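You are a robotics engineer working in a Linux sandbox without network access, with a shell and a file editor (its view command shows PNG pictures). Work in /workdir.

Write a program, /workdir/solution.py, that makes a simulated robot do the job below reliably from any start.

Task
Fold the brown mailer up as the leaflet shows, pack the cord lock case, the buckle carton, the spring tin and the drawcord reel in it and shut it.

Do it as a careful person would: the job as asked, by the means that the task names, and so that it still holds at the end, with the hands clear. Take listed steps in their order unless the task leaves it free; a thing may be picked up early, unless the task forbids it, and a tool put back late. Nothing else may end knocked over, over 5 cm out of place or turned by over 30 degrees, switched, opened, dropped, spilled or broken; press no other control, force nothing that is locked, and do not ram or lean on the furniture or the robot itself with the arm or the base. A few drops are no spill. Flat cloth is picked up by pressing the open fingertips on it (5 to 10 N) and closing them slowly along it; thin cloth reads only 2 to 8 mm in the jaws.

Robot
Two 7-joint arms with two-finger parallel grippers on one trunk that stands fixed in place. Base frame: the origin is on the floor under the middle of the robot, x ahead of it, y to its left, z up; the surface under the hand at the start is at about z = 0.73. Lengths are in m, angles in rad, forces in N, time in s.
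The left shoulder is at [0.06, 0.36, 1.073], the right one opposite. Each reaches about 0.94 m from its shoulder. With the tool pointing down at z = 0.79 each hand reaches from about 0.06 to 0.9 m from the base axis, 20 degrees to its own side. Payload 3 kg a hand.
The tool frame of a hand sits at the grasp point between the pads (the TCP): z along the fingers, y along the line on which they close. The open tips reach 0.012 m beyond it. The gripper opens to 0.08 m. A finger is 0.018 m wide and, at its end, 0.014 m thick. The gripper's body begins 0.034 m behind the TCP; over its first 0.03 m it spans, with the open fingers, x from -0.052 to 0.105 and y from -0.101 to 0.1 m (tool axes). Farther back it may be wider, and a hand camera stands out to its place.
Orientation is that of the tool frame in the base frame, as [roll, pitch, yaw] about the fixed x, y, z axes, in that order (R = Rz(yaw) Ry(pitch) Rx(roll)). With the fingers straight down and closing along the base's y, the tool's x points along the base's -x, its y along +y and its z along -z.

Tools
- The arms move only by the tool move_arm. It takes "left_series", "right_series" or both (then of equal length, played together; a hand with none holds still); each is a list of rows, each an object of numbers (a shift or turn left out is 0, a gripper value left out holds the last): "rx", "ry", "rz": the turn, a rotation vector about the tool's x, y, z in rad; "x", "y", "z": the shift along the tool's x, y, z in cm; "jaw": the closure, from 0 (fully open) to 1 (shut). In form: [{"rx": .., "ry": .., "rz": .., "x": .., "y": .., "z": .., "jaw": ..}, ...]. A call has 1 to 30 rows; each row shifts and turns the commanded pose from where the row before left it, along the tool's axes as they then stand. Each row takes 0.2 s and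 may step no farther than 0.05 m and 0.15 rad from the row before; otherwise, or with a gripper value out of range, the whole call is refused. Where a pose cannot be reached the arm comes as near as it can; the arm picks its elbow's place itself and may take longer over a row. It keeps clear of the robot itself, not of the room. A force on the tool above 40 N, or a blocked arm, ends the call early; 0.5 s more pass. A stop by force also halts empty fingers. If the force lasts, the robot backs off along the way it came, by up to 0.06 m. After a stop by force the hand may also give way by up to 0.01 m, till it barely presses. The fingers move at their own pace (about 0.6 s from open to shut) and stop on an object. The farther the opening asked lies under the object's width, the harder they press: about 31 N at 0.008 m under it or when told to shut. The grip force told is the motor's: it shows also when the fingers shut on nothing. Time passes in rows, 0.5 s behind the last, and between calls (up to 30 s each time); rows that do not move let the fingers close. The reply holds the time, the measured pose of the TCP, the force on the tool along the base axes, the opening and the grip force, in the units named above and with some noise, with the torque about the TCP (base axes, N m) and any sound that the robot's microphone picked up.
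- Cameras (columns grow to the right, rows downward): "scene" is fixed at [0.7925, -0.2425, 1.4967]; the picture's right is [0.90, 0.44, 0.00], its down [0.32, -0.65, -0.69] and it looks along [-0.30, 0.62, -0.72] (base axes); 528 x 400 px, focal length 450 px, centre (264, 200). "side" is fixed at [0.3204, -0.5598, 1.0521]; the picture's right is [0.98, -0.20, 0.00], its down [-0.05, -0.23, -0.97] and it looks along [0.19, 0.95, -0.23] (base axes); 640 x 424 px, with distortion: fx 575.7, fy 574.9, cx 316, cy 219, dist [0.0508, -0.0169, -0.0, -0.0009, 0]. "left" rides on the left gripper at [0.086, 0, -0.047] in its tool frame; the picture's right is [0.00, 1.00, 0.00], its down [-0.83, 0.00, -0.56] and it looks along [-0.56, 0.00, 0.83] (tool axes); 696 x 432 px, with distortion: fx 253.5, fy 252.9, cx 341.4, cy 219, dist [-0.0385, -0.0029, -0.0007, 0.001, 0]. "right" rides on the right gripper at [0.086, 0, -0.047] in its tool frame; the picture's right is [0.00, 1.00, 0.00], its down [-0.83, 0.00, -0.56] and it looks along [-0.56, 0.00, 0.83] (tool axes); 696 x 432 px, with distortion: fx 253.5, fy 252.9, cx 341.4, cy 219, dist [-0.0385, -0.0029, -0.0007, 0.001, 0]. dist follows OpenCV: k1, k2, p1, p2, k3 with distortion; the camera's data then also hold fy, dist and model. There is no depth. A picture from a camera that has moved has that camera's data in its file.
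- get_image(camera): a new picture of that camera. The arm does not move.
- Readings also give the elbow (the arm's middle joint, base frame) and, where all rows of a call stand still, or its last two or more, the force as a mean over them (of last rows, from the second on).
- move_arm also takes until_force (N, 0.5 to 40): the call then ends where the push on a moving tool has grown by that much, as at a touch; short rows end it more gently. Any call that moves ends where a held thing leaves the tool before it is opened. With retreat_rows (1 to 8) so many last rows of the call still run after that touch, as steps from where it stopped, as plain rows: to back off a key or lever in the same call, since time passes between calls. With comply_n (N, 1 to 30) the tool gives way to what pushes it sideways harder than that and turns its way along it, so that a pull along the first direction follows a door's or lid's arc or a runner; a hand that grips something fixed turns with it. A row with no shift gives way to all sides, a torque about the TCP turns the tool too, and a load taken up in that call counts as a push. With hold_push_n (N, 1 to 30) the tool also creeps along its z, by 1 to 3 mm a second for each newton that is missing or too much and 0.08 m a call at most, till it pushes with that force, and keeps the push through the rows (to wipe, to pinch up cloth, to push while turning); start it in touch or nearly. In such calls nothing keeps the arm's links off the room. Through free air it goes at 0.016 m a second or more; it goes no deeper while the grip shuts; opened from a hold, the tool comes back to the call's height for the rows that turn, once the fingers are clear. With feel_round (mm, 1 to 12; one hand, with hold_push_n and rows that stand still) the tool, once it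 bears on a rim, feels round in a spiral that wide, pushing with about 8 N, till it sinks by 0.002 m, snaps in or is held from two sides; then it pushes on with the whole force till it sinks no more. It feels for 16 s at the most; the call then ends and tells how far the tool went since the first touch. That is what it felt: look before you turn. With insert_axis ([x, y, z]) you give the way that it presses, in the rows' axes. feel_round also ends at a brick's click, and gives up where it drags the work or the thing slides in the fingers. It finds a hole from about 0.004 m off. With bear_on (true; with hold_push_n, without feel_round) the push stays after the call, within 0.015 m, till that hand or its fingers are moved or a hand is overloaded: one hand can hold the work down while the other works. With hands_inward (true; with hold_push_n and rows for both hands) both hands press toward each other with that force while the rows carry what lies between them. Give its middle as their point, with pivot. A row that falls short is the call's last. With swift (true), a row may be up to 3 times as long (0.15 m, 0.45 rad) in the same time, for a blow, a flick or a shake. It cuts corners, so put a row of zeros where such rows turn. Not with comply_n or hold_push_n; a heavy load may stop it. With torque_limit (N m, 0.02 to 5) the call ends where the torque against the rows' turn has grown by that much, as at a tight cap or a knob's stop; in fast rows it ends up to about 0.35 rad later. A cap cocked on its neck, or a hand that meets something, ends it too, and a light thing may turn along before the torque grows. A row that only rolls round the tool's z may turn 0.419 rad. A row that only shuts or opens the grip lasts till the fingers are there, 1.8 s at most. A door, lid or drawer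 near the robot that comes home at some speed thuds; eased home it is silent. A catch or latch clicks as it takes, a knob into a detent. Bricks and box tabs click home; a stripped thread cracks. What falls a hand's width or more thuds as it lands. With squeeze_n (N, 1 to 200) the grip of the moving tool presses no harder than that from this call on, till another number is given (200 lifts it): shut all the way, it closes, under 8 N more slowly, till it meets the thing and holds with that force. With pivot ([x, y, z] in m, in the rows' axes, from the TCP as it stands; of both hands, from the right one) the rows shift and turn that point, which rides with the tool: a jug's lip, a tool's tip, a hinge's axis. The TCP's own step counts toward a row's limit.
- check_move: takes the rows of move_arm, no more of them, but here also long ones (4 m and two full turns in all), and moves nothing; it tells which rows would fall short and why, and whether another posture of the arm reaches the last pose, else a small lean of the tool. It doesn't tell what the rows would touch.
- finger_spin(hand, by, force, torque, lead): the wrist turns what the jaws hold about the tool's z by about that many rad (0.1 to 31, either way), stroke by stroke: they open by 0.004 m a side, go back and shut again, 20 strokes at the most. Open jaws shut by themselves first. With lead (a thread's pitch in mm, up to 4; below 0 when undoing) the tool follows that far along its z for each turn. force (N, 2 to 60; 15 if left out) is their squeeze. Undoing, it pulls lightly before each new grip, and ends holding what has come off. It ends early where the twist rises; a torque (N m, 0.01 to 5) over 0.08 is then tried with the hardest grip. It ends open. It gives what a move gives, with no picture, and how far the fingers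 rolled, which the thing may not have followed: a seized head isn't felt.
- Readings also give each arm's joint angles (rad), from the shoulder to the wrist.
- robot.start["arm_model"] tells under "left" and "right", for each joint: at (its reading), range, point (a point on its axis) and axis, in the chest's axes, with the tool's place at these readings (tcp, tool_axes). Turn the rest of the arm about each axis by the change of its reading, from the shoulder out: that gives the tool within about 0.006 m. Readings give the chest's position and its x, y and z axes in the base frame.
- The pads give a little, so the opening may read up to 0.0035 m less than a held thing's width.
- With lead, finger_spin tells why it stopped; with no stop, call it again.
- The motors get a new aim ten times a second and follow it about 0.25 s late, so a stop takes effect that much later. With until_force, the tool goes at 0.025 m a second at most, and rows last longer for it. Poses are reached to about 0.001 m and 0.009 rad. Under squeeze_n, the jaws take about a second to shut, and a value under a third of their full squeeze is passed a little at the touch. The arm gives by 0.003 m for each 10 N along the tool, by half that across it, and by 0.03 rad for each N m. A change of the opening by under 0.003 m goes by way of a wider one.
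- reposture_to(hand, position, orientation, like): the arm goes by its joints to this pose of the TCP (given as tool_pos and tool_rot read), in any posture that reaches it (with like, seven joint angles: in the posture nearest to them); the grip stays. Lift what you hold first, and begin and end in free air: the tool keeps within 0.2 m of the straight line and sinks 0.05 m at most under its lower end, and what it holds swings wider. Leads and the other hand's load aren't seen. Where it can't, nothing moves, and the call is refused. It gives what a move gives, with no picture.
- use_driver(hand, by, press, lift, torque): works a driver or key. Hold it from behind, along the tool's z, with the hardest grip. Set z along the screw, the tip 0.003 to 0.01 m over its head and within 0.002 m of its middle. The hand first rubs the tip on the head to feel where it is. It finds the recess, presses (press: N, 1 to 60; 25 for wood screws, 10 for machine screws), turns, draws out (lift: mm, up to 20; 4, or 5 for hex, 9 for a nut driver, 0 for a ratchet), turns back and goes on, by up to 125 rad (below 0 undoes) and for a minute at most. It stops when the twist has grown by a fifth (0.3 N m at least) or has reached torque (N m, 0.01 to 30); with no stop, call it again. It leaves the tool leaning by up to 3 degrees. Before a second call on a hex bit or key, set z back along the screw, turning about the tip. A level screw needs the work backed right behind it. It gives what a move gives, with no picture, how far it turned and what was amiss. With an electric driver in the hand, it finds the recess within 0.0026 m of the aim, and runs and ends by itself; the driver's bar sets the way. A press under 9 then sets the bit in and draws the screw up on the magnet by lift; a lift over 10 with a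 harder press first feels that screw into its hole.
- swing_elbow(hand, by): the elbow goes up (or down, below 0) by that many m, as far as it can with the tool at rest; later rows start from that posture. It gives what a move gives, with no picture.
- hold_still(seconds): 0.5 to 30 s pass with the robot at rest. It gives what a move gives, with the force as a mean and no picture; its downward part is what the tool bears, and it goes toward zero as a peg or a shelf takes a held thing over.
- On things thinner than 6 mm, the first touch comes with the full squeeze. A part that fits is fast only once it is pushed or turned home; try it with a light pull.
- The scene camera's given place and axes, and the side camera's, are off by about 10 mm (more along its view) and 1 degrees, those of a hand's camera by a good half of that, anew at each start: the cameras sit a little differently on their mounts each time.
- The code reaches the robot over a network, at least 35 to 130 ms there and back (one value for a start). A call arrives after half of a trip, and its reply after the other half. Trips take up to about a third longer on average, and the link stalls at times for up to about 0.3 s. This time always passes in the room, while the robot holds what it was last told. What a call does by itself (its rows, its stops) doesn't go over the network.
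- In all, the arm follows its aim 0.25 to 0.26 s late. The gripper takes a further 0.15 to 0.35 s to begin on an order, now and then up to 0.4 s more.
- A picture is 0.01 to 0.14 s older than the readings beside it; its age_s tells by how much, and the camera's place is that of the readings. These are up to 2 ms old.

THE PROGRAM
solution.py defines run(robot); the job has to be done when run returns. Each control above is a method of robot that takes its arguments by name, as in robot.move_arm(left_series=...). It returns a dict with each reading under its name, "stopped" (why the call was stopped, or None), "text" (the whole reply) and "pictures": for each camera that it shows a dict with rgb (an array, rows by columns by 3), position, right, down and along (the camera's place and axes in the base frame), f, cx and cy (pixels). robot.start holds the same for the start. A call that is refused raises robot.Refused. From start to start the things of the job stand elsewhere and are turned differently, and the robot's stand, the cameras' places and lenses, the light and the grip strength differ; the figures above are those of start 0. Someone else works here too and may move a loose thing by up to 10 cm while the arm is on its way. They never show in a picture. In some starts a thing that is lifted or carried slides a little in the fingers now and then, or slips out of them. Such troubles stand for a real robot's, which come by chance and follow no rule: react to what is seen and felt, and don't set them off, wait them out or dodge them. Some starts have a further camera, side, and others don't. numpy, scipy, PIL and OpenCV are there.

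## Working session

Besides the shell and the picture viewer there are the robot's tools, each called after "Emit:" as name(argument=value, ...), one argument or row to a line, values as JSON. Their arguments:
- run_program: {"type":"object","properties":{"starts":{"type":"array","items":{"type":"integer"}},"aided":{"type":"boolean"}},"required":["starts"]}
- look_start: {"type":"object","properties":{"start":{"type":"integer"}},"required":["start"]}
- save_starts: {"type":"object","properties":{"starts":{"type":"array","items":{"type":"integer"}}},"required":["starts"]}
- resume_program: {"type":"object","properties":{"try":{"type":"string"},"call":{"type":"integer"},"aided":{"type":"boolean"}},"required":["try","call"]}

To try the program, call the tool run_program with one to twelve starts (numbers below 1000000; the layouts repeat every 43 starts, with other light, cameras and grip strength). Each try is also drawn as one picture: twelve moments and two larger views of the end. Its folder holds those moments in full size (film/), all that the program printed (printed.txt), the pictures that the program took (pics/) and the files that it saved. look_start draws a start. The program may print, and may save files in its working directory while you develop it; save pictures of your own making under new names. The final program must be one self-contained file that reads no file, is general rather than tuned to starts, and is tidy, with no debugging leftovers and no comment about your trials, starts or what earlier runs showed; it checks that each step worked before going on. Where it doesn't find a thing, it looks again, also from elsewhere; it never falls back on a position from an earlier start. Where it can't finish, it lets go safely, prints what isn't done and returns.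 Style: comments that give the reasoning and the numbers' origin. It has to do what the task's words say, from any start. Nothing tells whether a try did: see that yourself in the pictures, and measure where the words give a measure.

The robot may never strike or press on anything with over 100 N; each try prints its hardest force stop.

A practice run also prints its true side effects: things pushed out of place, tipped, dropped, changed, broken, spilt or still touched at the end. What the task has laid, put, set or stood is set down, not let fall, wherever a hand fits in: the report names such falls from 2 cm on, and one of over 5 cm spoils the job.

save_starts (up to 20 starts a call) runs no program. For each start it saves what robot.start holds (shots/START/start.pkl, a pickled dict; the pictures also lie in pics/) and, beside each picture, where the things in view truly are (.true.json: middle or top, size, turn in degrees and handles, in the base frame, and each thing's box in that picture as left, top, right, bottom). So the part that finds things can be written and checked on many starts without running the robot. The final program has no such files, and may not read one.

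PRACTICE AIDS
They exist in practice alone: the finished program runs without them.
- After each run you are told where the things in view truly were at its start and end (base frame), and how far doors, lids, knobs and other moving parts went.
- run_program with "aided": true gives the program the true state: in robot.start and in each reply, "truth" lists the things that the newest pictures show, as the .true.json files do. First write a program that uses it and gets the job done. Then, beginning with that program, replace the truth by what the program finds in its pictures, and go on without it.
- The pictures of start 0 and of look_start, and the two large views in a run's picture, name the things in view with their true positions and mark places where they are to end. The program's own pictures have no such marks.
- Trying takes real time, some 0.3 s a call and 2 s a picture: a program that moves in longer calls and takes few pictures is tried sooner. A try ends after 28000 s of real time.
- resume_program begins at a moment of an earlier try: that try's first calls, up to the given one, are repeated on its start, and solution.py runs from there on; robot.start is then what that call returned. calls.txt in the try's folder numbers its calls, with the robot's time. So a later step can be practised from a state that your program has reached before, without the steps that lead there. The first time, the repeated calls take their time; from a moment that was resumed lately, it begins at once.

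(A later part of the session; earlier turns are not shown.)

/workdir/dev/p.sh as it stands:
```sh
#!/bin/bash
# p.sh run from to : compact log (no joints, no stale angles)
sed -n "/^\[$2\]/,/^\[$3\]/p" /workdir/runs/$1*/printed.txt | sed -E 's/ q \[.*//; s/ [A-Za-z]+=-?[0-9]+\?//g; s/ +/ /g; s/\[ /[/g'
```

```bash
cd /workdir; cat src/d_arm.py src/e_bot.py
```

```text
# ---------------------------------------------------------------- the arms

OTHER = {'left': 'right', 'right': 'left'}
SIDE = {'left': -1, 'right': 1}  # the side of the mailer that each hand works on
TIP = 12.2  # the fingertips reach this far beyond the TCP; they are 18 wide and 13.5 thick

# The hand as balls in the tool frame (x, y, z, radius): fingers, body, camera, wrist.
HAND = np.array([(0, 0, -8, 22), (0, -45, -12, 22), (0, 45, -12, 22)]
                + [(0, y, z, r) for y in (-78, -40, 0, 40, 78) for z, r in ((-54, 26), (-78, 31))]
                + [(94, 0, -59, 22), (60, 0, -78, 12), (-40, 0, -60, 22), (0, -68, -122, 30), (0, 90, -100, 20)]
                + [(0, 0, -125, 48), (0, 0, -170, 50), (0, 0, -215, 55), (0, 0, -250, 50)], float)
LINK_RADII = vec(75, 70, 65, 65, 65, 65, 60, 55, 55, 45, 45, 60)


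def hand_balls(p, R):
    return p[:, None] + HAND[:, :3] @ R.transpose(0, 2, 1), HAND[:, 3]


def damped_step(Jt, error):
    return (Jt @ np.linalg.solve(Jt.transpose(0, 2, 1) @ Jt + 4e-4 * np.eye(6), error[:, :, None]))[:, :, 0]


class Arm:
    """One arm's kinematics in the base frame, for many postures (rows of joint angles) at once."""

    def __init__(self, model, chest, chest_axes):
        C = np.array(chest_axes).T
        self.zero = np.array(model['at'])
        self.low, self.high = np.array(model['range']).T
        self.points, self.tcp = ((np.array(model[key]) @ C.T + chest) * 1000 for key in ('point', 'tcp'))
        self.axes = np.array([unit(C @ axis) for axis in model['axis']])
        self.tool = Rotation.from_matrix(C @ np.array(model['tool_axes']).T).as_matrix()
        self.skew = np.array([np.cross(np.eye(3), axis) for axis in self.axes])

    def forward(self, q):
        """The tool's position and axes, and each joint's point and axis."""
        angles = (q - self.zero)[:, :, None, None]
        turns = np.eye(3) + np.sin(angles) * self.skew + (1 - np.cos(angles)) * (self.skew @ self.skew)
        R, t, points, directions = np.broadcast_to(np.eye(3), (len(q), 3, 3)), np.zeros((len(q), 3)), [], []
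        for i in range(7):
            points.append(R @ self.points[i] + t)
            directions.append(R @ self.axes[i])
            R = R @ turns[:, i]
            t = points[-1] - R @ self.points[i]
        return R @ self.tcp + t, R @ self.tool, np.stack(points, 1), np.stack(directions, 1)

    def solve(self, q, p, R, rounds=4):
        """Damped least squares toward the pose; returns the postures and how far each stays off (mm)."""
        for k in range(rounds + 1):
            at, turned, points, directions = self.forward(q)
            error = np.hstack([(p - at) / 1000, Rotation.from_matrix(R @ turned.transpose(0, 2, 1)).as_rotvec()])
            if k == rounds or np.abs(error).max() < 2e-4:
                break
            Jt = np.concatenate([np.cross(directions, (at[:, None] - points) / 1000), directions], 2)
            change = damped_step(Jt, error)
            # A joint at the end of its range is left out, so that the others make up for it.
            stuck = np.where(change > 0, q >= self.high, q <= self.low)
            if stuck.any():
                change = damped_step(Jt * ~stuck[:, :, None], error)
            q = np.clip(q + change / np.maximum(1, 2 * np.abs(change).max(1, keepdims=True)), self.low, self.high)
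        return q, 1000 * np.linalg.norm(error[:, :3], axis=1) + 100 * np.linalg.norm(error[:, 3:], axis=1)

    def postures(self, p, R):
        """Different postures that reach the pose, from seeds with the elbow swung round and the wrist turned."""
        x, y, _ = p - self.points[0]
        bearing = np.arctan2(y, x) * self.axes[0][2]
        seeds = [[bearing + swing, 0.3, -0.8 * swing, 2.0, 0, 0.8, wrist]
                 for swing in np.arange(-1.6, 1.7, 0.4) for wrist in (-2.9, -0.8, 1.3)]
        q, error = self.solve(np.clip(seeds, self.low, self.high), p, R, 25)
        kept = []
        for posture in q[error < 0.5]:
            if all(np.abs(posture - other).max() > 0.15 for other in kept):
                kept.append(posture)
        return np.array(kept).reshape(-1, 7)

    def balls(self, q):
        """The arm's links, from the shoulder on, and the hand."""
        p, R, points, directions = self.forward(q.reshape(-1, 7))
        shoulder, elbow, wrist = points[:, 1], points[:, 3], points[:, 5]
        forearm = directions[:, 4] * np.sign(np.sum(directions[:, 4] * (wrist - elbow), 1))[:, None]
        links = [shoulder, (shoulder + points[:, 2]) / 2, points[:, 2], elbow + 45 * directions[:, 3],
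                 elbow - 45 * directions[:, 3], wrist - 280 * forearm, wrist - 200 * forearm]
        links += [wrist - back * forearm + aside * directions[:, 5] for back in (0, 100) for aside in (-55, 55)] + [wrist]
        centres, radii = hand_balls(p, R)
        return np.concatenate([np.stack(links, 1), centres], 1), np.r_[LINK_RADII, radii]

    def own_clearance(self, balls):
        """The least distance from the trunk, of the links from the table and of the hand from the shoulder."""
        centres, radii = balls[0][:, 1:], balls[1][1:]
        trunk = np.hypot(centres[:, :, 0] + 30, centres[:, :, 1]) - 40 - radii
        table = centres[:, :11, 2] - TABLE - 20 - radii[:11]
        shoulder = np.linalg.norm(centres[:, 6:] - vec(*self.points[0, :2], 1000), axis=2) - 90 - radii[6:]
        return np.hstack([trunk, table, shoulder]).min(1)


UNREACHABLE = 100  # the cost of a way that no posture can follow


class Hands:
    """Moves the hands along waypoints, which are given in each hand's own frame of work."""

    def __init__(self, robot):
        self.robot, self.reply = robot, robot.start
        start = robot.start
        self.arm = {hand: Arm(start['arm_model'][hand], start['chest position'], start['chest axes']) for hand in OTHER}
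        # Rows are steps from the commanded pose, so that pose is kept track of.
        self.aim = {hand: self.measured(hand) for hand in OTHER}
        self.frame = {hand: (np.eye(3), TABLE * Z) for hand in OTHER}
        self.room = None
        self.high = 200  # the height at which the hands travel
        self.clicks = 0

    # ---- readings

    def measured(self, hand):
        return (np.array(self.reply[hand + '_tool_pos']) * 1000,
                Rotation.from_euler('xyz', self.reply[hand + '_tool_rot']).as_matrix())

    def joints(self, hand):
        return np.array([self.reply[hand + '_joint angles']])

    def balls(self, hand):
        return self.arm[hand].balls(self.joints(hand))

    def width(self, hand):
        return self.reply[hand + '_width'] * 1000

    def force(self, hand):
        return self.frame[hand][0].T @ self.reply[hand + '_ft_force']

    def to_base(self, hand, waypoint):
        R, t = self.frame[hand]
        return t + R @ waypoint[0], R @ waypoint[1]

    def to_frame(self, hand, pose):
        R, t = self.frame[hand]
        return R.T @ (pose[0] - t), R.T @ pose[1]

    def pose(self, hand):
        return self.to_frame(hand, self.aim[hand])

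    def short(self, hand):
        """How far the hand is held back from its commanded place."""
        return self.to_frame(hand, self.measured(hand))[0] - self.pose(hand)[0]

    def set_frame(self, hand, place):
        self.frame[hand] = rot(Z, place['yaw']), vec(place['x'], place['y'], TABLE)

    # ---- straight moves

    def rows(self, ways, step, turn):
        """For each row: the number of the waypoint it leads to, each hand's row, and where the hands then are."""
        rows, at = [], {hand: self.aim[hand] for hand in ways}
        for number, waypoints in enumerate(zip(*ways.values())):
            goals = [self.to_base(hand, waypoint) for hand, waypoint in zip(ways, waypoints)]
            count = max(len(between(at[hand], goal, step, turn)) for hand, goal in zip(ways, goals))
            for poses in zip(*[between(at[hand], goal, step, turn, count) for hand, goal in zip(ways, goals)]):
                row = {}
                for hand, waypoint, pose in zip(ways, waypoints, poses):
                    (p, R), at[hand] = at[hand], pose
                    values = np.r_[R.T @ (pose[0] - p) / 10, Rotation.from_matrix(R.T @ pose[1]).as_rotvec()]
                    row[hand] = dict(zip(('x', 'y', 'z', 'rx', 'ry', 'rz'), values.tolist()))
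                    if len(waypoint) > 2 and waypoint[2] is not None:
                        row[hand]['jaw'] = float(np.clip(1 - waypoint[2] / 80, 0, 1))
                rows.append((number, row, dict(at)))
        return rows

    def together(self, ways, step=45, turn=0.145, again=2, **options):
        """Moves each given hand along its way, at most step mm and turn rad to a row."""
        rows = self.rows(ways, step, turn)
        for first in range(0, len(rows), 30):
            part = rows[first:first + 30]
            self.reply = self.robot.move_arm(**{hand + '_series': [row[hand] for _, row, _ in part] for hand in ways},
                                             **options)
            self.clicks += self.reply['text'].count('click')
            self.aim.update(part[-1][2])
            if self.reply['stopped']:
                return self.after_stop(ways, part, step, turn, again, options)
        for hand in ways:
            if np.linalg.norm(self.short(hand)) > 14:
                self.take_aim(ways)
                raise Trouble(f'the {hand} hand fell short')

    def take_aim(self, hands):
        self.aim.update({hand: self.measured(hand) for hand in hands})

    def after_stop(self, ways, part, step, turn, again, options):
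        """A stop sets the commanded poses to where the hands are. A jolt passes, so the move is taken up again."""
        why, meant = self.reply['stopped'], dict(self.aim)
        if 'until_force' in options and 'force' in why:
            return self.take_aim(ways)
        self.take_aim(OTHER)
        if not again or 'force' not in why:
            raise Trouble(why)
        row = re.search(r'row (\d+)', why)
        number = min(part[:int(row[1])] if row else part,
                     key=lambda row: sum(np.linalg.norm(row[2][hand][0] - self.aim[hand][0]) for hand in ways))[0]
        for hand in set(OTHER) - set(ways):
            if np.linalg.norm(meant[hand][0] - self.aim[hand][0]) > 3:
                self.go(hand, [self.to_frame(hand, meant[hand])], step=4, again=0)
        self.together({hand: way[number:] for hand, way in ways.items()}, step, turn, again - 1, **options)

    def go(self, hand, way, **options):
        self.together({hand: way}, **options)

    def grip(self, hand, opening, squeeze=200):
        self.go(hand, [(*self.pose(hand), opening)], squeeze_n=squeeze)

    def shift(self, hand, *shifts, **options):
        p, R = self.pose(hand)
        self.go(hand, [(p + shift, R) for shift in np.cumsum(shifts, axis=0)], **options)

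    def rise(self, hand):
        """Straight up, and upright once it is clear: leaning, the wrist might come too near the shoulder."""
        p, R = self.pose(hand)
        if p[2] < self.high - 1:
            self.go(hand, [(vec(p[0], p[1], min(p[2] + 45, self.high)), R), self.over((p, R))])

    def wait(self, seconds):
        self.reply = self.robot.hold_still(seconds=seconds)

    # ---- choosing postures
    # Straight moves keep the posture that they begin in, so each way begins with a swing to the
    # posture that follows it best: clear of the joints' limits, the room and the other arm.

    def over(self, waypoint):
        return vec(*waypoint[0][:2], max(self.high, waypoint[0][2])), upright(waypoint[1])

    def crowding(self, hand, q, others):
        """The cost of coming near anything, for each series of postures."""
        balls = self.arm[hand].balls(q)
        cost = np.maximum(0, 20 - self.arm[hand].own_clearance(balls)) ** 2 / 60
        if self.room:
            # The robot keeps clear of itself, but not of the room.
            clearance = self.room.clearance(balls)
            cost += np.maximum(0, 25 - clearance) ** 2 / 60 + UNREACHABLE * (clearance < -5)
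        if others:
            cost += np.maximum(0, 40 - gap(balls, others)) ** 2 / 200
        return cost.reshape(len(q), -1).max(1)

    def plan(self, hand, way, others=None, leave_room=None):
        """The best series of postures for the way, beginning and ending above it, and its cost.

        others: balls to keep clear of all the way; leave_room: balls that the other arm sweeps afterward.
        """
        arm, at = self.arm[hand], self.to_base(hand, self.over(way[0]))
        series = [arm.postures(*at)]
        if not len(series[0]):
            return None, np.inf
        cost = np.zeros(len(series[0]))
        ends = []
        for waypoint in [*way, backed_off(way[-1]), self.over(backed_off(way[-1]))]:
            for at in between(at, self.to_base(hand, waypoint), 60, 0.25):
                q, error = arm.solve(series[-1], *at)
                cost = np.maximum(cost, np.where(error > 1, UNREACHABLE + error, 0))
                series.append(q)
            ends.append(len(series) - 1)
        q, now = np.stack(series, 1), self.joints(hand)
        slack = np.minimum(q - arm.low, arm.high - q).min(1)
        cost += 200 * (np.maximum(0, 0.25 - slack) ** 2).sum(1)
        # A joint that jumps tells of a singular pose; the arm itself tends to keep its third joint near 0.
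        cost += 20 * np.maximum(0, np.abs(np.diff(q, axis=1)).max((1, 2)) - 0.45) + 2 * np.abs(q[:, :, 2]).mean(1)
        swing = now + (q[:, :1] - now) * np.linspace(0.2, 0.9, 6)[:, None]
        cost += 0.2 * np.abs(q[:, 0] - now).max(1) + self.crowding(hand, np.hstack([swing, q]), others)
        if leave_room:
            cost += self.crowding(hand, q[:, ends[-3], None], leave_room)
        return q[np.argmin(cost)], cost.min()

    def swing(self, hand, way, leave_room=None):
        """Brings the hand above the way's start."""
        self.rise(hand)
        q, cost = self.plan(hand, way, self.balls(OTHER[hand]), leave_room)
        if cost > UNREACHABLE:
            raise Trouble(f'the {hand} arm cannot reach')
        p, R = self.to_base(hand, self.over(way[0]))
        self.reply = self.robot.reposture_to(hand=hand, position=(p / 1000).tolist(), like=q[0].tolist(),
                                             orientation=Rotation.from_matrix(R).as_euler('xyz').tolist())
        self.aim[hand] = p, R
        if self.reply['stopped']:
            self.take_aim(OTHER)
            raise Trouble(self.reply['stopped'])

    def sweep(self, hand, way):
        """The balls that the arm would sweep along the way."""
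        q, _ = self.plan(hand, way)
        return None if q is None else self.arm[hand].balls(q)


# ---------------------------------------------------------------- hands and eyes together

ROOM = {'x': 0, 'y': 0, 'yaw': 0}  # the base frame, as a frame of work
FITS = 0.6  # a right fit has at least this share of the mailer's outline on an edge in the picture


def distance(a, b):
    return np.hypot(a['x'] - b['x'], a['y'] - b['y'])


def near(a, b, reach, turn):
    return distance(a, b) < reach and abs(wrap(a['yaw'] - b['yaw'])) < turn


def fit_mailer(shots, state, loose, doubt):
    """The state that fits the shots, and how well. The loose creases may be 5 degrees off, those in doubt more."""
    spread = {**dict.fromkeys(loose, 5), 'x': 12, 'y': 12, 'yaw': 4, **doubt}
    fit = fine_fit(shots, rough_fit(shots, state, {k: v / 2 for k, v in doubt.items()}, 3)[0], spread)
    if fit[1] < 0.8:
        fit = max(fit, fine_fit(shots, rough_fit(shots, state, spread, 3)[0], spread), key=lambda fit: fit[1])
    if fit[1] < FITS:
        # Someone may have moved it by 100 mm.
        shifts = range(-120, 121, 30)
        starts = [{**state, 'x': state['x'] + x, 'y': state['y'] + y, 'yaw': state['yaw'] + yaw}
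                  for x in shifts for y in shifts for yaw in range(-45, 46, 15)]
        for start in sorted(starts, key=lambda start: -overlap(shots, start))[:3]:
            start = rough_fit(shots, start, {'x': 16, 'y': 16, 'yaw': 8}, 3)[0]
            fit = max(fit, fine_fit(shots, rough_fit(shots, start, spread, 3)[0], spread), key=lambda fit: fit[1])
    return fit


class Bot(Hands):
    """Keeps track of the mailer, the items and what each hand holds."""

    def __init__(self, robot):
        super().__init__(robot)
        self.mount = {hand: np.zeros(6) for hand in OTHER}
        self.state, self.items, self.holding, self.packed = None, {}, {}, []
        self.settled = set()  # creases that are held in place or hidden, and so no longer looked for
        self.first_place = self.place = None

    def shot(self, hand, picture=None):
        picture = picture or self.robot.get_image(camera=hand)['pictures'][hand]
        (p, R), half = self.measured(hand), self.width(hand) / 2
        fingers = [(p + R @ vec(0, side * (half + y), z), radius)
                   for side in (-1, 1) for y, z, radius in ((7, 3, 19), (10, -14, 21), (14, -30, 24))]
        centres, radii = self.balls(OTHER[hand])
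        return Shot(picture, self.mount[hand], fingers + list(zip(centres[0], radii)))

    def expect(self, values):
        self.state = {**self.state, **values}
        # A swing may sink by 50 mm, and the fingertips are to pass 20 mm above the card.
        self.high = max(200, in_room(CORNERS, self.state)[:, 2].max() - TABLE + TIP + 70)

    def settle(self, angles):
        self.expect(angles)
        self.settled.update(angles)

    def loose(self):
        return [name for name in self.state if name in PANELS and name not in self.settled]

    def look(self, hands, doubt=None):
        """Finds the mailer anew with these hands' cameras; their frames of work follow it."""
        state, share = fit_mailer([self.shot(hand) for hand in hands], self.state, self.loose(), doubt or {})
        if share < FITS:
            raise Trouble('the mailer does not look as it should')
        self.expect(state)
        for hand in hands:
            self.set_frame(hand, state)

    def check(self, hand, creases):
        """Looks whether the creases rest as they should; each comes with its usual, least and greatest angle."""
        self.expect({name: angles[0] for name, angles in creases.items()})
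        self.look([hand], {name: 30 for name in creases})
        for name, (_, least, greatest) in creases.items():
            if not least < self.state[name] < greatest:
                raise Trouble(f'the {name} stands at {self.state[name]:.0f} degrees')

    def clear_for(self, hand, way):
        """Parks the other hand if it is idle and in the way."""
        other = OTHER[hand]
        if other not in self.holding and self.plan(hand, way, self.balls(other))[1] > self.plan(hand, way)[1] + 1:
            self.park(other, self.sweep(hand, way))

    def approach(self, hand, way, leave_room=None):
        """Takes the hand to the way's start, with a last look from above it."""
        self.release(hand)
        self.set_frame(hand, self.state)
        self.clear_for(hand, way)
        self.swing(hand, way, leave_room)
        before = self.state
        self.look([hand])
        if not near(before, self.state, 20, 6):
            raise Trouble('the mailer has moved')
        self.go(hand, way[:1])

    def park(self, hand, leave_room=None):
        """Draws the hand back to its own side."""
        self.release(hand)
        self.set_frame(hand, ROOM)
        y = min(480, self.room.wall - 150) if hand == 'left' else -380
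        ways = [[(vec(x, y, z), down(camera))] for x, z, camera in ((320, 380, -X), (330, 560, -X), (640, 420, -X))]
        self.swing(hand, min(ways, key=lambda way: self.plan(hand, way, None, leave_room)[1]), leave_room)

    def release(self, hand):
        """Takes the push off a held wall, opens and backs off along the fingers."""
        if self.holding.pop(hand, None):
            p, R = self.pose(hand)
            p, opening = p + 5 * Z, min(80, max(50, self.width(hand) + 14))
            self.go(hand, [(p, R, opening)] * 4 + [backed_off((p, R))], step=25)

    def let_go(self):
        """Frees both hands, whatever they were at."""
        for hand in OTHER:
            try:
                if self.pose(hand)[0][2] < self.high - 1:
                    self.holding[hand] = 'something'
                self.release(hand)
                self.rise(hand)
            except (Trouble, self.robot.Refused):
                self.take_aim(OTHER)

    def look_from_both_sides(self):
        for hand in OTHER:
            self.set_frame(hand, self.place)
            way = on_side(SIDE[hand], [(vec(200, -10, 310), down(X))])
            self.clear_for(hand, way)
            self.swing(hand, way)
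        self.look(OTHER, dict.fromkeys(self.loose(), 30))

    # ---- the items

    def table_area(self):
        return self.room.edge, 950, self.place['y'] - 150, self.room.wall

    def spot(self, name, shots, area):
        """Notes the item's place, if any of the shots shows it."""
        found = [find_item(name, shot, self.room, self.state, area) for shot in shots]
        found = [item for item in found if item]
        if found:
            self.items[name] = max(found, key=lambda item: item['score'])
        return bool(found)

    def search(self, name):
        """Looks for the item from one place after another."""
        self.release('left')
        self.set_frame('left', ROOM)
        x, y = self.room.edge, self.room.wall
        for place, camera in (((x + 130, y - 200), -X), ((x + 300, y - 130), Y), ((x + 300, y - 300), -Y),
                              ((x + 130, y - 450), -X)):
            way = [(vec(*place, 310), down(camera))]
            self.clear_for('left', way)
            self.swing('left', way)
            if self.spot(name, [self.shot('left')], self.table_area()):
                return
        raise Trouble(f'the {name} is nowhere to be seen')


def survey(bot):
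    """Finds the blank, the room and the items, and sets the hand cameras right.

    A camera's offset on its mount turns with the hand, so views from opposite sides tell it.
    """
    shots = [bot.shot(hand) for hand in OTHER]
    blank = find_blank(shots)
    if blank is None:
        raise Trouble('no blank in sight')
    bot.room = Room(shots, blank)
    middle = vec(blank['x'] - 54 * sin(blank['yaw']), blank['y'] + 54 * cos(blank['yaw']), 0)
    middle = np.minimum(middle, vec(min(510, bot.room.foot(middle[1]) - 200), 130, 0))  # within both arms' reach
    for hand, offset, camera in (('right', vec(0, 60, 310), Y), ('right', vec(0, -90, 220), -Y),
                                 ('right', vec(-30, -300, 310), -Y), ('left', vec(0, 90, 220), Y),
                                 ('left', vec(0, -10, 310), -Y)):
        bot.set_frame(hand, ROOM)
        bot.swing(hand, [(middle + offset, down(camera))])
        shots.append(bot.shot(hand))
    bot.swing('left', [(vec(bot.room.edge + 150, bot.room.wall - 210, 310), down(-X))])
    shots.append(bot.shot('left'))
    blank, share = find_blank(shots[2:]) or blank, 0
    for _ in range(2):
        blank, share = fine_fit(shots, blank, {'x': 50, 'y': 50, 'yaw': 20}, list(bot.mount.values()))
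    if share < 0.75:
        for mount in bot.mount.values():
            mount[:] = 0
        raise Trouble('the views of the blank do not agree')
    bot.state, bot.room = blank, Room(shots, blank)
    # The mailer is worked on with its lid away from the robot, 520 mm from the wall: that leaves the left arm
    # and the items their room. The arms have most play 490 mm ahead. Lying flat it needs 335 mm to the leaflet.
    y = bot.room.wall - 520
    foot = bot.room.foot(y + vec(-130, -60, 0, 60, 130)).min()
    x = min(max(490, bot.room.edge + 135), foot - 200)
    bot.place = {'x': x, 'y': y, 'yaw': -90}
    bot.first_place = {**bot.place, 'x': min(max(420, bot.room.edge + 55), foot - 335)}
    for name in ITEMS:
        if not bot.spot(name, [shots[0], shots[-1]], bot.table_area()):
            bot.search(name)
```

View /workdir/runs/053_start22/film.png

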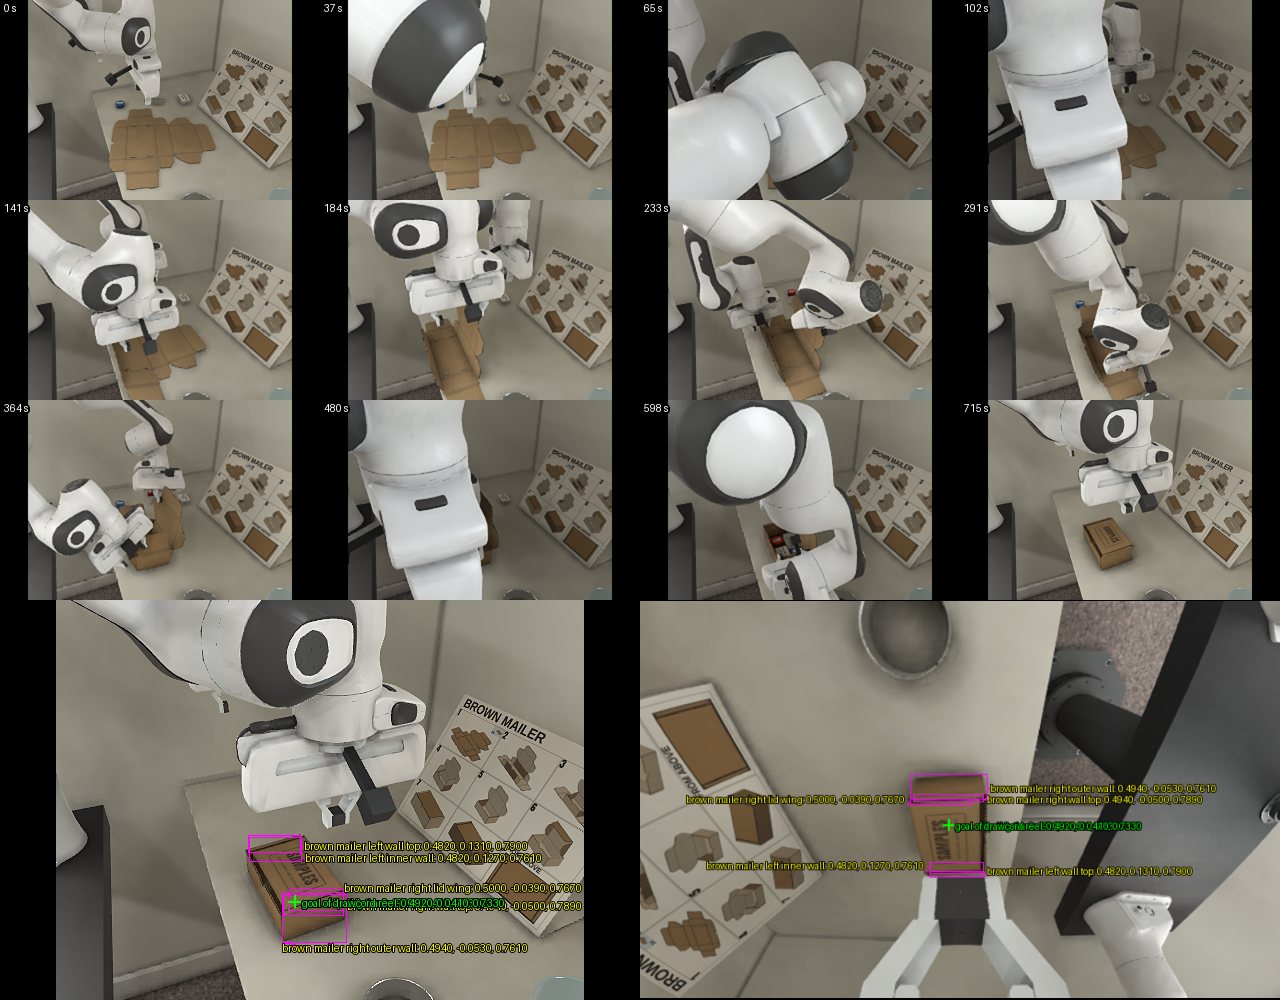

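```bash
cd /workdir; dev/p.sh 053_start22 170 192 | cut -c1-200; echo; dev/p.sh 053_start1 188 196 | cut -c1-200; grep -E "^\[(189|19[0-4])\]" runs/053_start1/printed.txt | sed -E 's/\|.*q / q /' | cut -c1-200; echo;  dev/p.sh 053_start3 210 228 | cut -c1-200
```

```text
[170] fold_right_flap:1698 l [-74 52 153] e [-0.3 0.8 6.2] F [-0.3 4. 15.8] w 2.4 | rO=92 rbe=105 F=64 rP=12 rfe=94 rI=10 L=10 M(1,-6,2) y0 t0
[171] fold_right_flap:1699 r [81 -31 73] e [0.8 -1.5 1. ] F [1.9 -3.9 3.1] w 66.2 | rO=90 rbe=90 F=88 rP=58 rfe=90 rI=9 L=9 M(1,-0,1) y2 t0
[172] fold_right_flap:1701 r [74 -35 57] e [0.8 -1.4 2. ] F [1.7 -2. 5.5] w 56.1 | rO=90 rbe=90 F=86 rP=92 rfe=90 rI=20 L=8 M(1,1,1) y2 t0
[173] fold_right_flap:1702 r [72 -22 47] e [0.6 -0.4 1.4] F [-0.8 -0.8 1.2] w 49.1 | rO=90 rbe=90 F=85 rP=94 rfe=90 rI=28 L=8 M(1,-0,1) y2 t0
[174] seat_wall:1641 r [87 -22 34] e [-0.7 -0.1 1.8] F [-3.4 -0.1 3.4] w 20.2 | rO=89 rbe=89 F=84 rP=89 rfe=89 rI=75 L=7 M(-0,-0,1) y2 t0
[175] seat_wall:1642 r [88 -22 32] e [-1. -0.2 4. ] F [-2. -2.9 10.7] w 18.0 | rO=89 rbe=89 F=83 rP=83 rfe=89 rI=84 L=7 M(-0,-0,1) y2 t0
[176] seat_wall:1645 r [88 -22 32] e [-1. -0.1 3.9] F [-2.7 -2. 9.3] w 18.2 | rO=89 rbe=89 F=83 rP=83 rfe=89 rI=84 L=7 M(-0,-0,1) y2 t0
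[177] release:896 l [-116 51 210] e [0.4 -0.6 -1. ] F [0.5 0. -0.4] w 50.1 | B=83 rO=89 rbe=89 F=83 rP=82 rfe=89 rI=85 M(2,-4,1) y1 t0
[178] swing:769 l [-118 53 301] e [-0.7 -0.1 -1. ] F [-1.3 1. 0.2] w 50.1 | B=83 rO=89 rbe=89 F=83 rP=82 rfe=89 rI=85 L=4 M(1,-0,1) y2 t0
[179] swing l cost 4.3 [0.3 -0.3 0.3 2.5 0.1 0.9 -1. ] 
[180] LOOK l 0.99 err(-0.8,1.6) -0.5 rbe73(-16) rfe73(-16) rP85(+4) rI95(+8)
[181] approach:881 l [-66 -68 101] e [0.1 1.6 -0.7] F [-1.1 -0.1 -0.5] w 50.1 | B=83 rO=89 rbe=89 F=83 rP=81 rfe=89 rI=87 lO=32 lfe=74 M(1,-2,1) y0 t0
[182] pinch:1298 l [-66 -62 51] e [-1. -0.3 1.1] F [-0.6 0.1 0. ] w 50.1 | rO=89 rbe=89 F=83 rP=81 rfe=89 rI=87 lO=32 lfe=74 lbe=74 M(1,-1,1) y0 t0
[183] pinch:1299 l [-66 -62 51] e [-1.2 -0.7 1.1] F [-0.5 -0.3 0.3] w 2.6 | rO=89 rbe=89 F=83 rP=80 rfe=89 rI=88 lO=32 lfe=73 lbe=74 M(1,-1,1) y-1 t0
[184] hold_front_upright:1628 l [-66 -55 48] e [-1.1 -0.2 4.4] F [-1.4 -5.1 13.2] w 2.6 | rO=89 rbe=89 F=90 rP=80 rfe=89 rI=88 lO=9 lfe=71 lbe=74 M(1,-1,1) y-1 t0
[185] seat_wall:1655 r [88 -22 32] e [1.9 0.6 3.9] F [8. -0.3 4.3] w 10.0 | rO=90 rbe=90 F=90 rP=73 rfe=90 rI=106 lO=9 lfe=71 lbe=74 M(-0,2,1) y1 t0
[186] seat_wall:1656 r [90 -22 24] e [0.5 0.2 3.8] F [1.4 -0.8 10.7] w 9.8 | rO=90 rbe=90 F=90 rP=78 rfe=90 rI=102 lO=10 lfe=71 lbe=74 M(-0,2,1) y1 t0
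[187] NOTE ['heard: click, click']
[187] seat_wall:1657 r [90 -22 21] e [0.5 0.3 6.5] F [2.2 -3. 14.9] w 9.8 | rO=90 rbe=90 F=90 rP=80 rfe=90 rI=100 lO=10 lfe=71 lbe=74 M(-0,2,1) y1 t0
[188] seat_wall:1658 r [90 -22 21] e [0.8 0. 6.7] F [-0. 0.5 -0.9] w 13.6 | rO=90 rbe=89 F=90 rP=81 rfe=90 rI=99 lO=10 lfe=71 lbe=74 M(1,2,2) y1 t0
[189] seat_wall:1659 r [85 -22 37] e [1.3 -0.7 -0.7] F [0.6 0.2 1. ] w 29.6 | rO=90 rbe=89 F=90 rP=84 rfe=90 rI=96 lO=10 lfe=71 lbe=74 M(1,2,1) y1 t0
[190] release:896 r [85 -22 112] e [0.4 -1.6 0.1] F [-0.7 -0. -0.6] w 49.7 | rO=90 rbe=89 F=90 rP=84 rfe=90 rI=96 lO=10 lfe=71 lbe=74 M(1,2,2) y1 t0
[191] seat_wall:1665 r [85 -22 300] e [-0.1 0.4 1.4] F [0.3 -0.3 0.4] w 49.7 | B=83 F=90 rfe=90 L=4 lO=10 lfe=71 lbe=74 M(1,2,2) y1 t0
[192] LOOK r 0.96 err(0.0,3.1) 0.1 R-3(-3) lO35(+25) rP88(+4) rI92(-4)

[188] swing:769 l [-118 51 301] e [-0.5 1.1 1. ] F [0.2 -0.8 0.8] w 50.3 | rbe=89 B=83 rO=89 rP=85 rI=81 rfe=89 F=83 M(1,2,1) y2 t0
[189] swing l cost 6.4 [-0.2 -0.4 0.7 2.5 0.3 1. -1.3] 
[190] LOOK l 0.97 err(0.4,0.2) 0.3 lfe73(+3) lO28(-7) rbe73(-16) rfe73(-16) rO91(+3) rI95(+13)
[191] approach:881 l [-66 -68 101] e [2.4 -2.4 2.3] F [0.2 -0.1 0.7] w 50.3 | rbe=89 B=83 rO=89 rP=84 rI=82 rfe=89 F=83 lO=27 lfe=70 M(-0,-0,1) y-0 t0
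[192] pinch:1298 l [-66 -62 51] e [-0.2 0.1 -1.1] F [0.1 0.3 0.1] w 50.3 | rbe=89 rO=89 rP=84 rI=83 rfe=89 F=83 lbe=75 lO=27 lfe=70 M(-0,-0,1) y-0 t0
[193] pinch:1299 l [-66 -62 51] e [-0.3 -0.2 -0.9] F [-0.9 -0.2 0.7] w 2.9 | rbe=89 rO=89 rP=84 rI=83 rfe=89 F=83 lbe=75 lO=27 lfe=70 M(-0,-0,1) y-0 t0
[194] STOP stopped in row 3 (left hand): the arm was blocked (arm near the other arm); the commanded pose is now the measured one
[194] hold_front_upright:1628 l [-67 -60 50] e [0. 0. 0.] F [-1. -0.4 0. ] w 2.9 | rbe=89 rO=89 rP=82 rI=86 rfe=89 F=84 lbe=75 lO=25 lfe=70 M(-0,-0,2) y-0 t0
rolling in the right wall: stopped in row 3 (left hand): the arm was blocked (arm near the other arm); the commanded pose is now the measured one
[195] release:896 l [-79 -66 124] e [1.1 -0.2 0.4] F [-0.8 0. -0.8] w 50.2 | rbe=89 B=83 rO=89 rP=79 rI=89 rfe=89 F=83 lO=28 lfe=70 M(-0,2,2) y-1 t0
[196] let_go:905 l [-79 -66 288] e [-0.5 1.5 -0.3] F [0.5 0.9 0.1] w 50.2 | rbe=89 B=83 rO=89 rP=77 rI=92 rfe=89 F=82 lfe=70 M(-0,3,1) y-2 t0
[188] raise_flap:1558 l [-74 88 152] e [-0.7 1.7 2.5] F [-2. 1.1 5.9] w 2.9 | rbe=72 rO=28 rP=10 rI=10 L=3 rfe=67 lbe=77 M(-1,-3,3) y-0 t1
[188] raise_flap:1558 r [194 -15 66] e [-1.1 -0.2 1.3] F [0.6 -0.6 -0.7] w 0.1 | rbe=72 rO=28 rP=10 rI=10 L=3 rfe=67 lbe=77 M(-1,5,3) y-0 t1
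[189] raise_flap:1563 r [103 -28 104] e [0.7 0.6 1.5] F [1.7 -0.3 0.8] w 0.1 | rbe=89 rO=88 rP=7 rI=6 L=5 rfe=88 lbe=77 M(-1,2,2) y-1 t0
[191] raise_flap:1565 r [214 -28 72] e [1.3 0. -0.2] F [-0.8 -0.6 -0.3] w 0.1 | rbe=72 rO=46 L=5 rfe=67 lbe=77 M(-1,3,2) y-0 t0
[192] raise_flap:1566 r [214 -28 296] e [0.4 -1.2 0.8] F [0.5 -0.7 0.2] w 0.1 | B=72 L=5 lbe=77 lO=35 lfe=67 M(-1,3,2) y-0 t0
[193] LOOK r 0.97 err(0.2,1.4) -0.6 F65(-6) lbe73(-4) lfe73(+6) rfe73(+6) rO48(+2)
[193] === 7 rolling in the right wall t=391 real 571
[194] swing r cost 12.1 [-1.6 0.7 2.1 2.5 -0.7 1.1 -0.6] 
[195] LOOK r 0.98 err(-0.2,1.5) -0.6 F65(-6) lbe73(-4) lfe73(+6) rfe73(+6)
[196] approach:881 r [223 -28 96] e [-1.3 -3.1 -3.1] F [-0.9 -0.5 -0.5] w 0.1 | B=72 rO=46 L=5 rfe=67 lbe=77 M(0,-1,2) y1 t0
[189]    swing l cost 6.4 [-0.2 -0.4  0.7  2.5  0.3  1.  -1.3] 
[190] LOOK l 0.97 err(0.4,0.2) 0.3 lfe73(+3) lO28(-7) rbe73(-16) rfe73(-16) rO91(+3) rI95(+13)
[191]     approach:881 l [-66 -68 101] e [ 2.4 -2.4  2.3] F [ 0.2 -0.1  0.7] w 50.3  q [-0.1  0.2  0.6  2.8  0.3  0.  -1.3]
[192]     pinch:1298 l [-66 -62  51] e [-0.2  0.1 -1.1] F [0.1 0.3 0.1] w 50.3  q [ 0.1  0.4  0.4  2.7  0.3 -0.1 -1.3]
[193]     pinch:1299 l [-66 -62  51] e [-0.3 -0.2 -0.9] F [-0.9 -0.2  0.7] w 2.9  q [ 0.1  0.4  0.4  2.7  0.3 -0.1 -1.3]
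[194] STOP stopped in row 3 (left hand): the arm was blocked (arm near the other arm); the commanded pose is now the measured one
[194]     hold_front_upright:1628 l [-67 -60  50] e [0. 0. 0.] F [-1.  -0.4  0. ] w 2.9  q [ 0.1  0.4  0.4  2.7  0.2 -0.1 -1.3]

[210] fold_right_flap:1697 r [99 -67 92] e [0.6 -0.7 -0.1] F [1.6 -2.2 1.3] w 65.5 | rI=10 rP=12 L=4 rbe=102 rO=92 lbe=76 F=65 rfe=95 M(-1,-1,4) y-0 t2
[211] fold_right_flap:1698 l [-74 52 153] e [-1.5 4.4 6.3] F [-0.4 2. 11.8] w 2.4 | rI=9 rP=12 L=9 rbe=103 rO=92 F=65 rfe=94 M(-2,-1,2) y-0 t0
[212] fold_right_flap:1699 r [81 -31 73] e [0.7 -2. 2. ] F [2.1 -3.8 2.4] w 66.2 | rI=9 rP=57 L=7 rbe=90 rO=90 F=87 rfe=90 M(-0,-0,2) y1 t0
[213] fold_right_flap:1701 r [74 -35 57] e [0.4 -0.6 1.5] F [0.1 -0.3 2.2] w 57.3 | rI=14 rP=97 L=6 rbe=90 rO=90 F=86 rfe=90 M(-0,1,1) y1 t0
[214] fold_right_flap:1702 r [72 -22 47] e [1.4 -0.3 0.4] F [-0.5 -0.8 1.3] w 50.9 | rI=25 rP=98 L=6 rbe=90 rO=90 F=86 rfe=90 M(-0,-0,1) y1 t0
[215] seat_wall:1641 r [87 -22 34] e [-1. -0.3 0.9] F [-2. -1.5 2.2] w 19.7 | rI=77 rP=87 L=6 rbe=89 rO=89 F=84 rfe=89 M(1,-0,1) y1 t0
[216] seat_wall:1642 r [88 -22 32] e [-0.6 -0.4 3.5] F [-0.1 -2.9 10. ] w 16.3 | rI=92 rP=77 L=6 rbe=90 rO=90 F=83 rfe=90 M(1,-0,1) y1 t0
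[217] seat_wall:1645 r [88 -22 32] e [-0.4 -0.3 3.5] F [0.5 -4.1 9.6] w 16.3 | rI=92 rP=77 L=6 rbe=90 rO=90 F=83 rfe=90 M(1,-0,1) y1 t0
[218] release:896 l [-116 51 210] e [0.9 -0.1 -0.5] F [-0. -0.2 0.2] w 50.3 | rI=92 rP=77 rbe=89 rO=90 B=83 F=83 rfe=89 M(0,-0,1) y1 t0
[219] swing:769 l [-116 52 301] e [-0.5 0.5 0.3] F [-0.6 -0.1 -0.5] w 50.3 | rI=92 rP=77 L=5 rbe=89 rO=89 B=83 F=83 rfe=89 M(1,-0,1) y1 t0
[220] swing l cost 6.9 [1.4 -0.9 -1. 2.6 -0.8 1.3 -0.6] 
[221] LOOK l 0.98 err(-0.2,0.9) 0.1 rbe73(-16) rfe73(-16) rP85(+8)
[222] approach:881 l [-66 -68 101] e [0.1 0.9 4. ] F [0.4 0.2 1.1] w 50.3 | rI=94 rP=76 rbe=89 rO=89 B=82 lO=33 F=82 rfe=89 lfe=73 M(-1,0,1) y-0 t0
[223] pinch:1298 l [-66 -62 51] e [-0. -1.4 0.9] F [0.1 -0.1 0.7] w 50.3 | rI=95 rP=76 rbe=89 rO=89 lbe=76 lO=34 F=82 rfe=89 lfe=73 M(-1,0,1) y-0 t0
[224] pinch:1299 l [-66 -62 51] e [-0.3 -1.4 1.1] F [-0.2 1.4 0.2] w 3.0 | rI=96 rP=75 rbe=89 rO=89 lbe=76 lO=33 F=83 rfe=89 lfe=74 M(-1,-1,1) y-0 t0
[225] hold_front_upright:1628 l [-66 -56 48] e [-0.1 -0.9 4.6] F [0.1 -1.6 13.4] w 3.0 | rI=96 rP=75 rbe=89 rO=89 lbe=76 lO=9 F=90 rfe=90 lfe=72 M(-1,-1,1) y-0 t0
[226] STOP stopped in row 1 (right hand): the held thing left the tool; the commanded pose is now the measured one
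[226] seat_wall:1655 r [90 -21 35] e [0. 0. 0.] F [-0.4 -0.3 -0.8] w 13.0 | rI=109 rP=70 rbe=90 rO=90 lbe=76 lO=10 F=90 rfe=90 lfe=72 M(-0,1,1) y1 t0
rolling in the right wall: stopped in row 1 (right hand): the held thing left the tool; the commanded pose is now the measured one
[227] release:896 l [-79 -56 126] e [-2. 0.4 -0.8] F [-0.5 -0.2 0.8] w 49.5 | rI=109 rP=69 rbe=90 rO=90 B=82 F=82 rfe=90 lfe=67 M(-1,1,2) y-0 t0
[228] STOP stopped in row 4 (right hand): the held thing left the tool; the commanded pose is now the measured one
```

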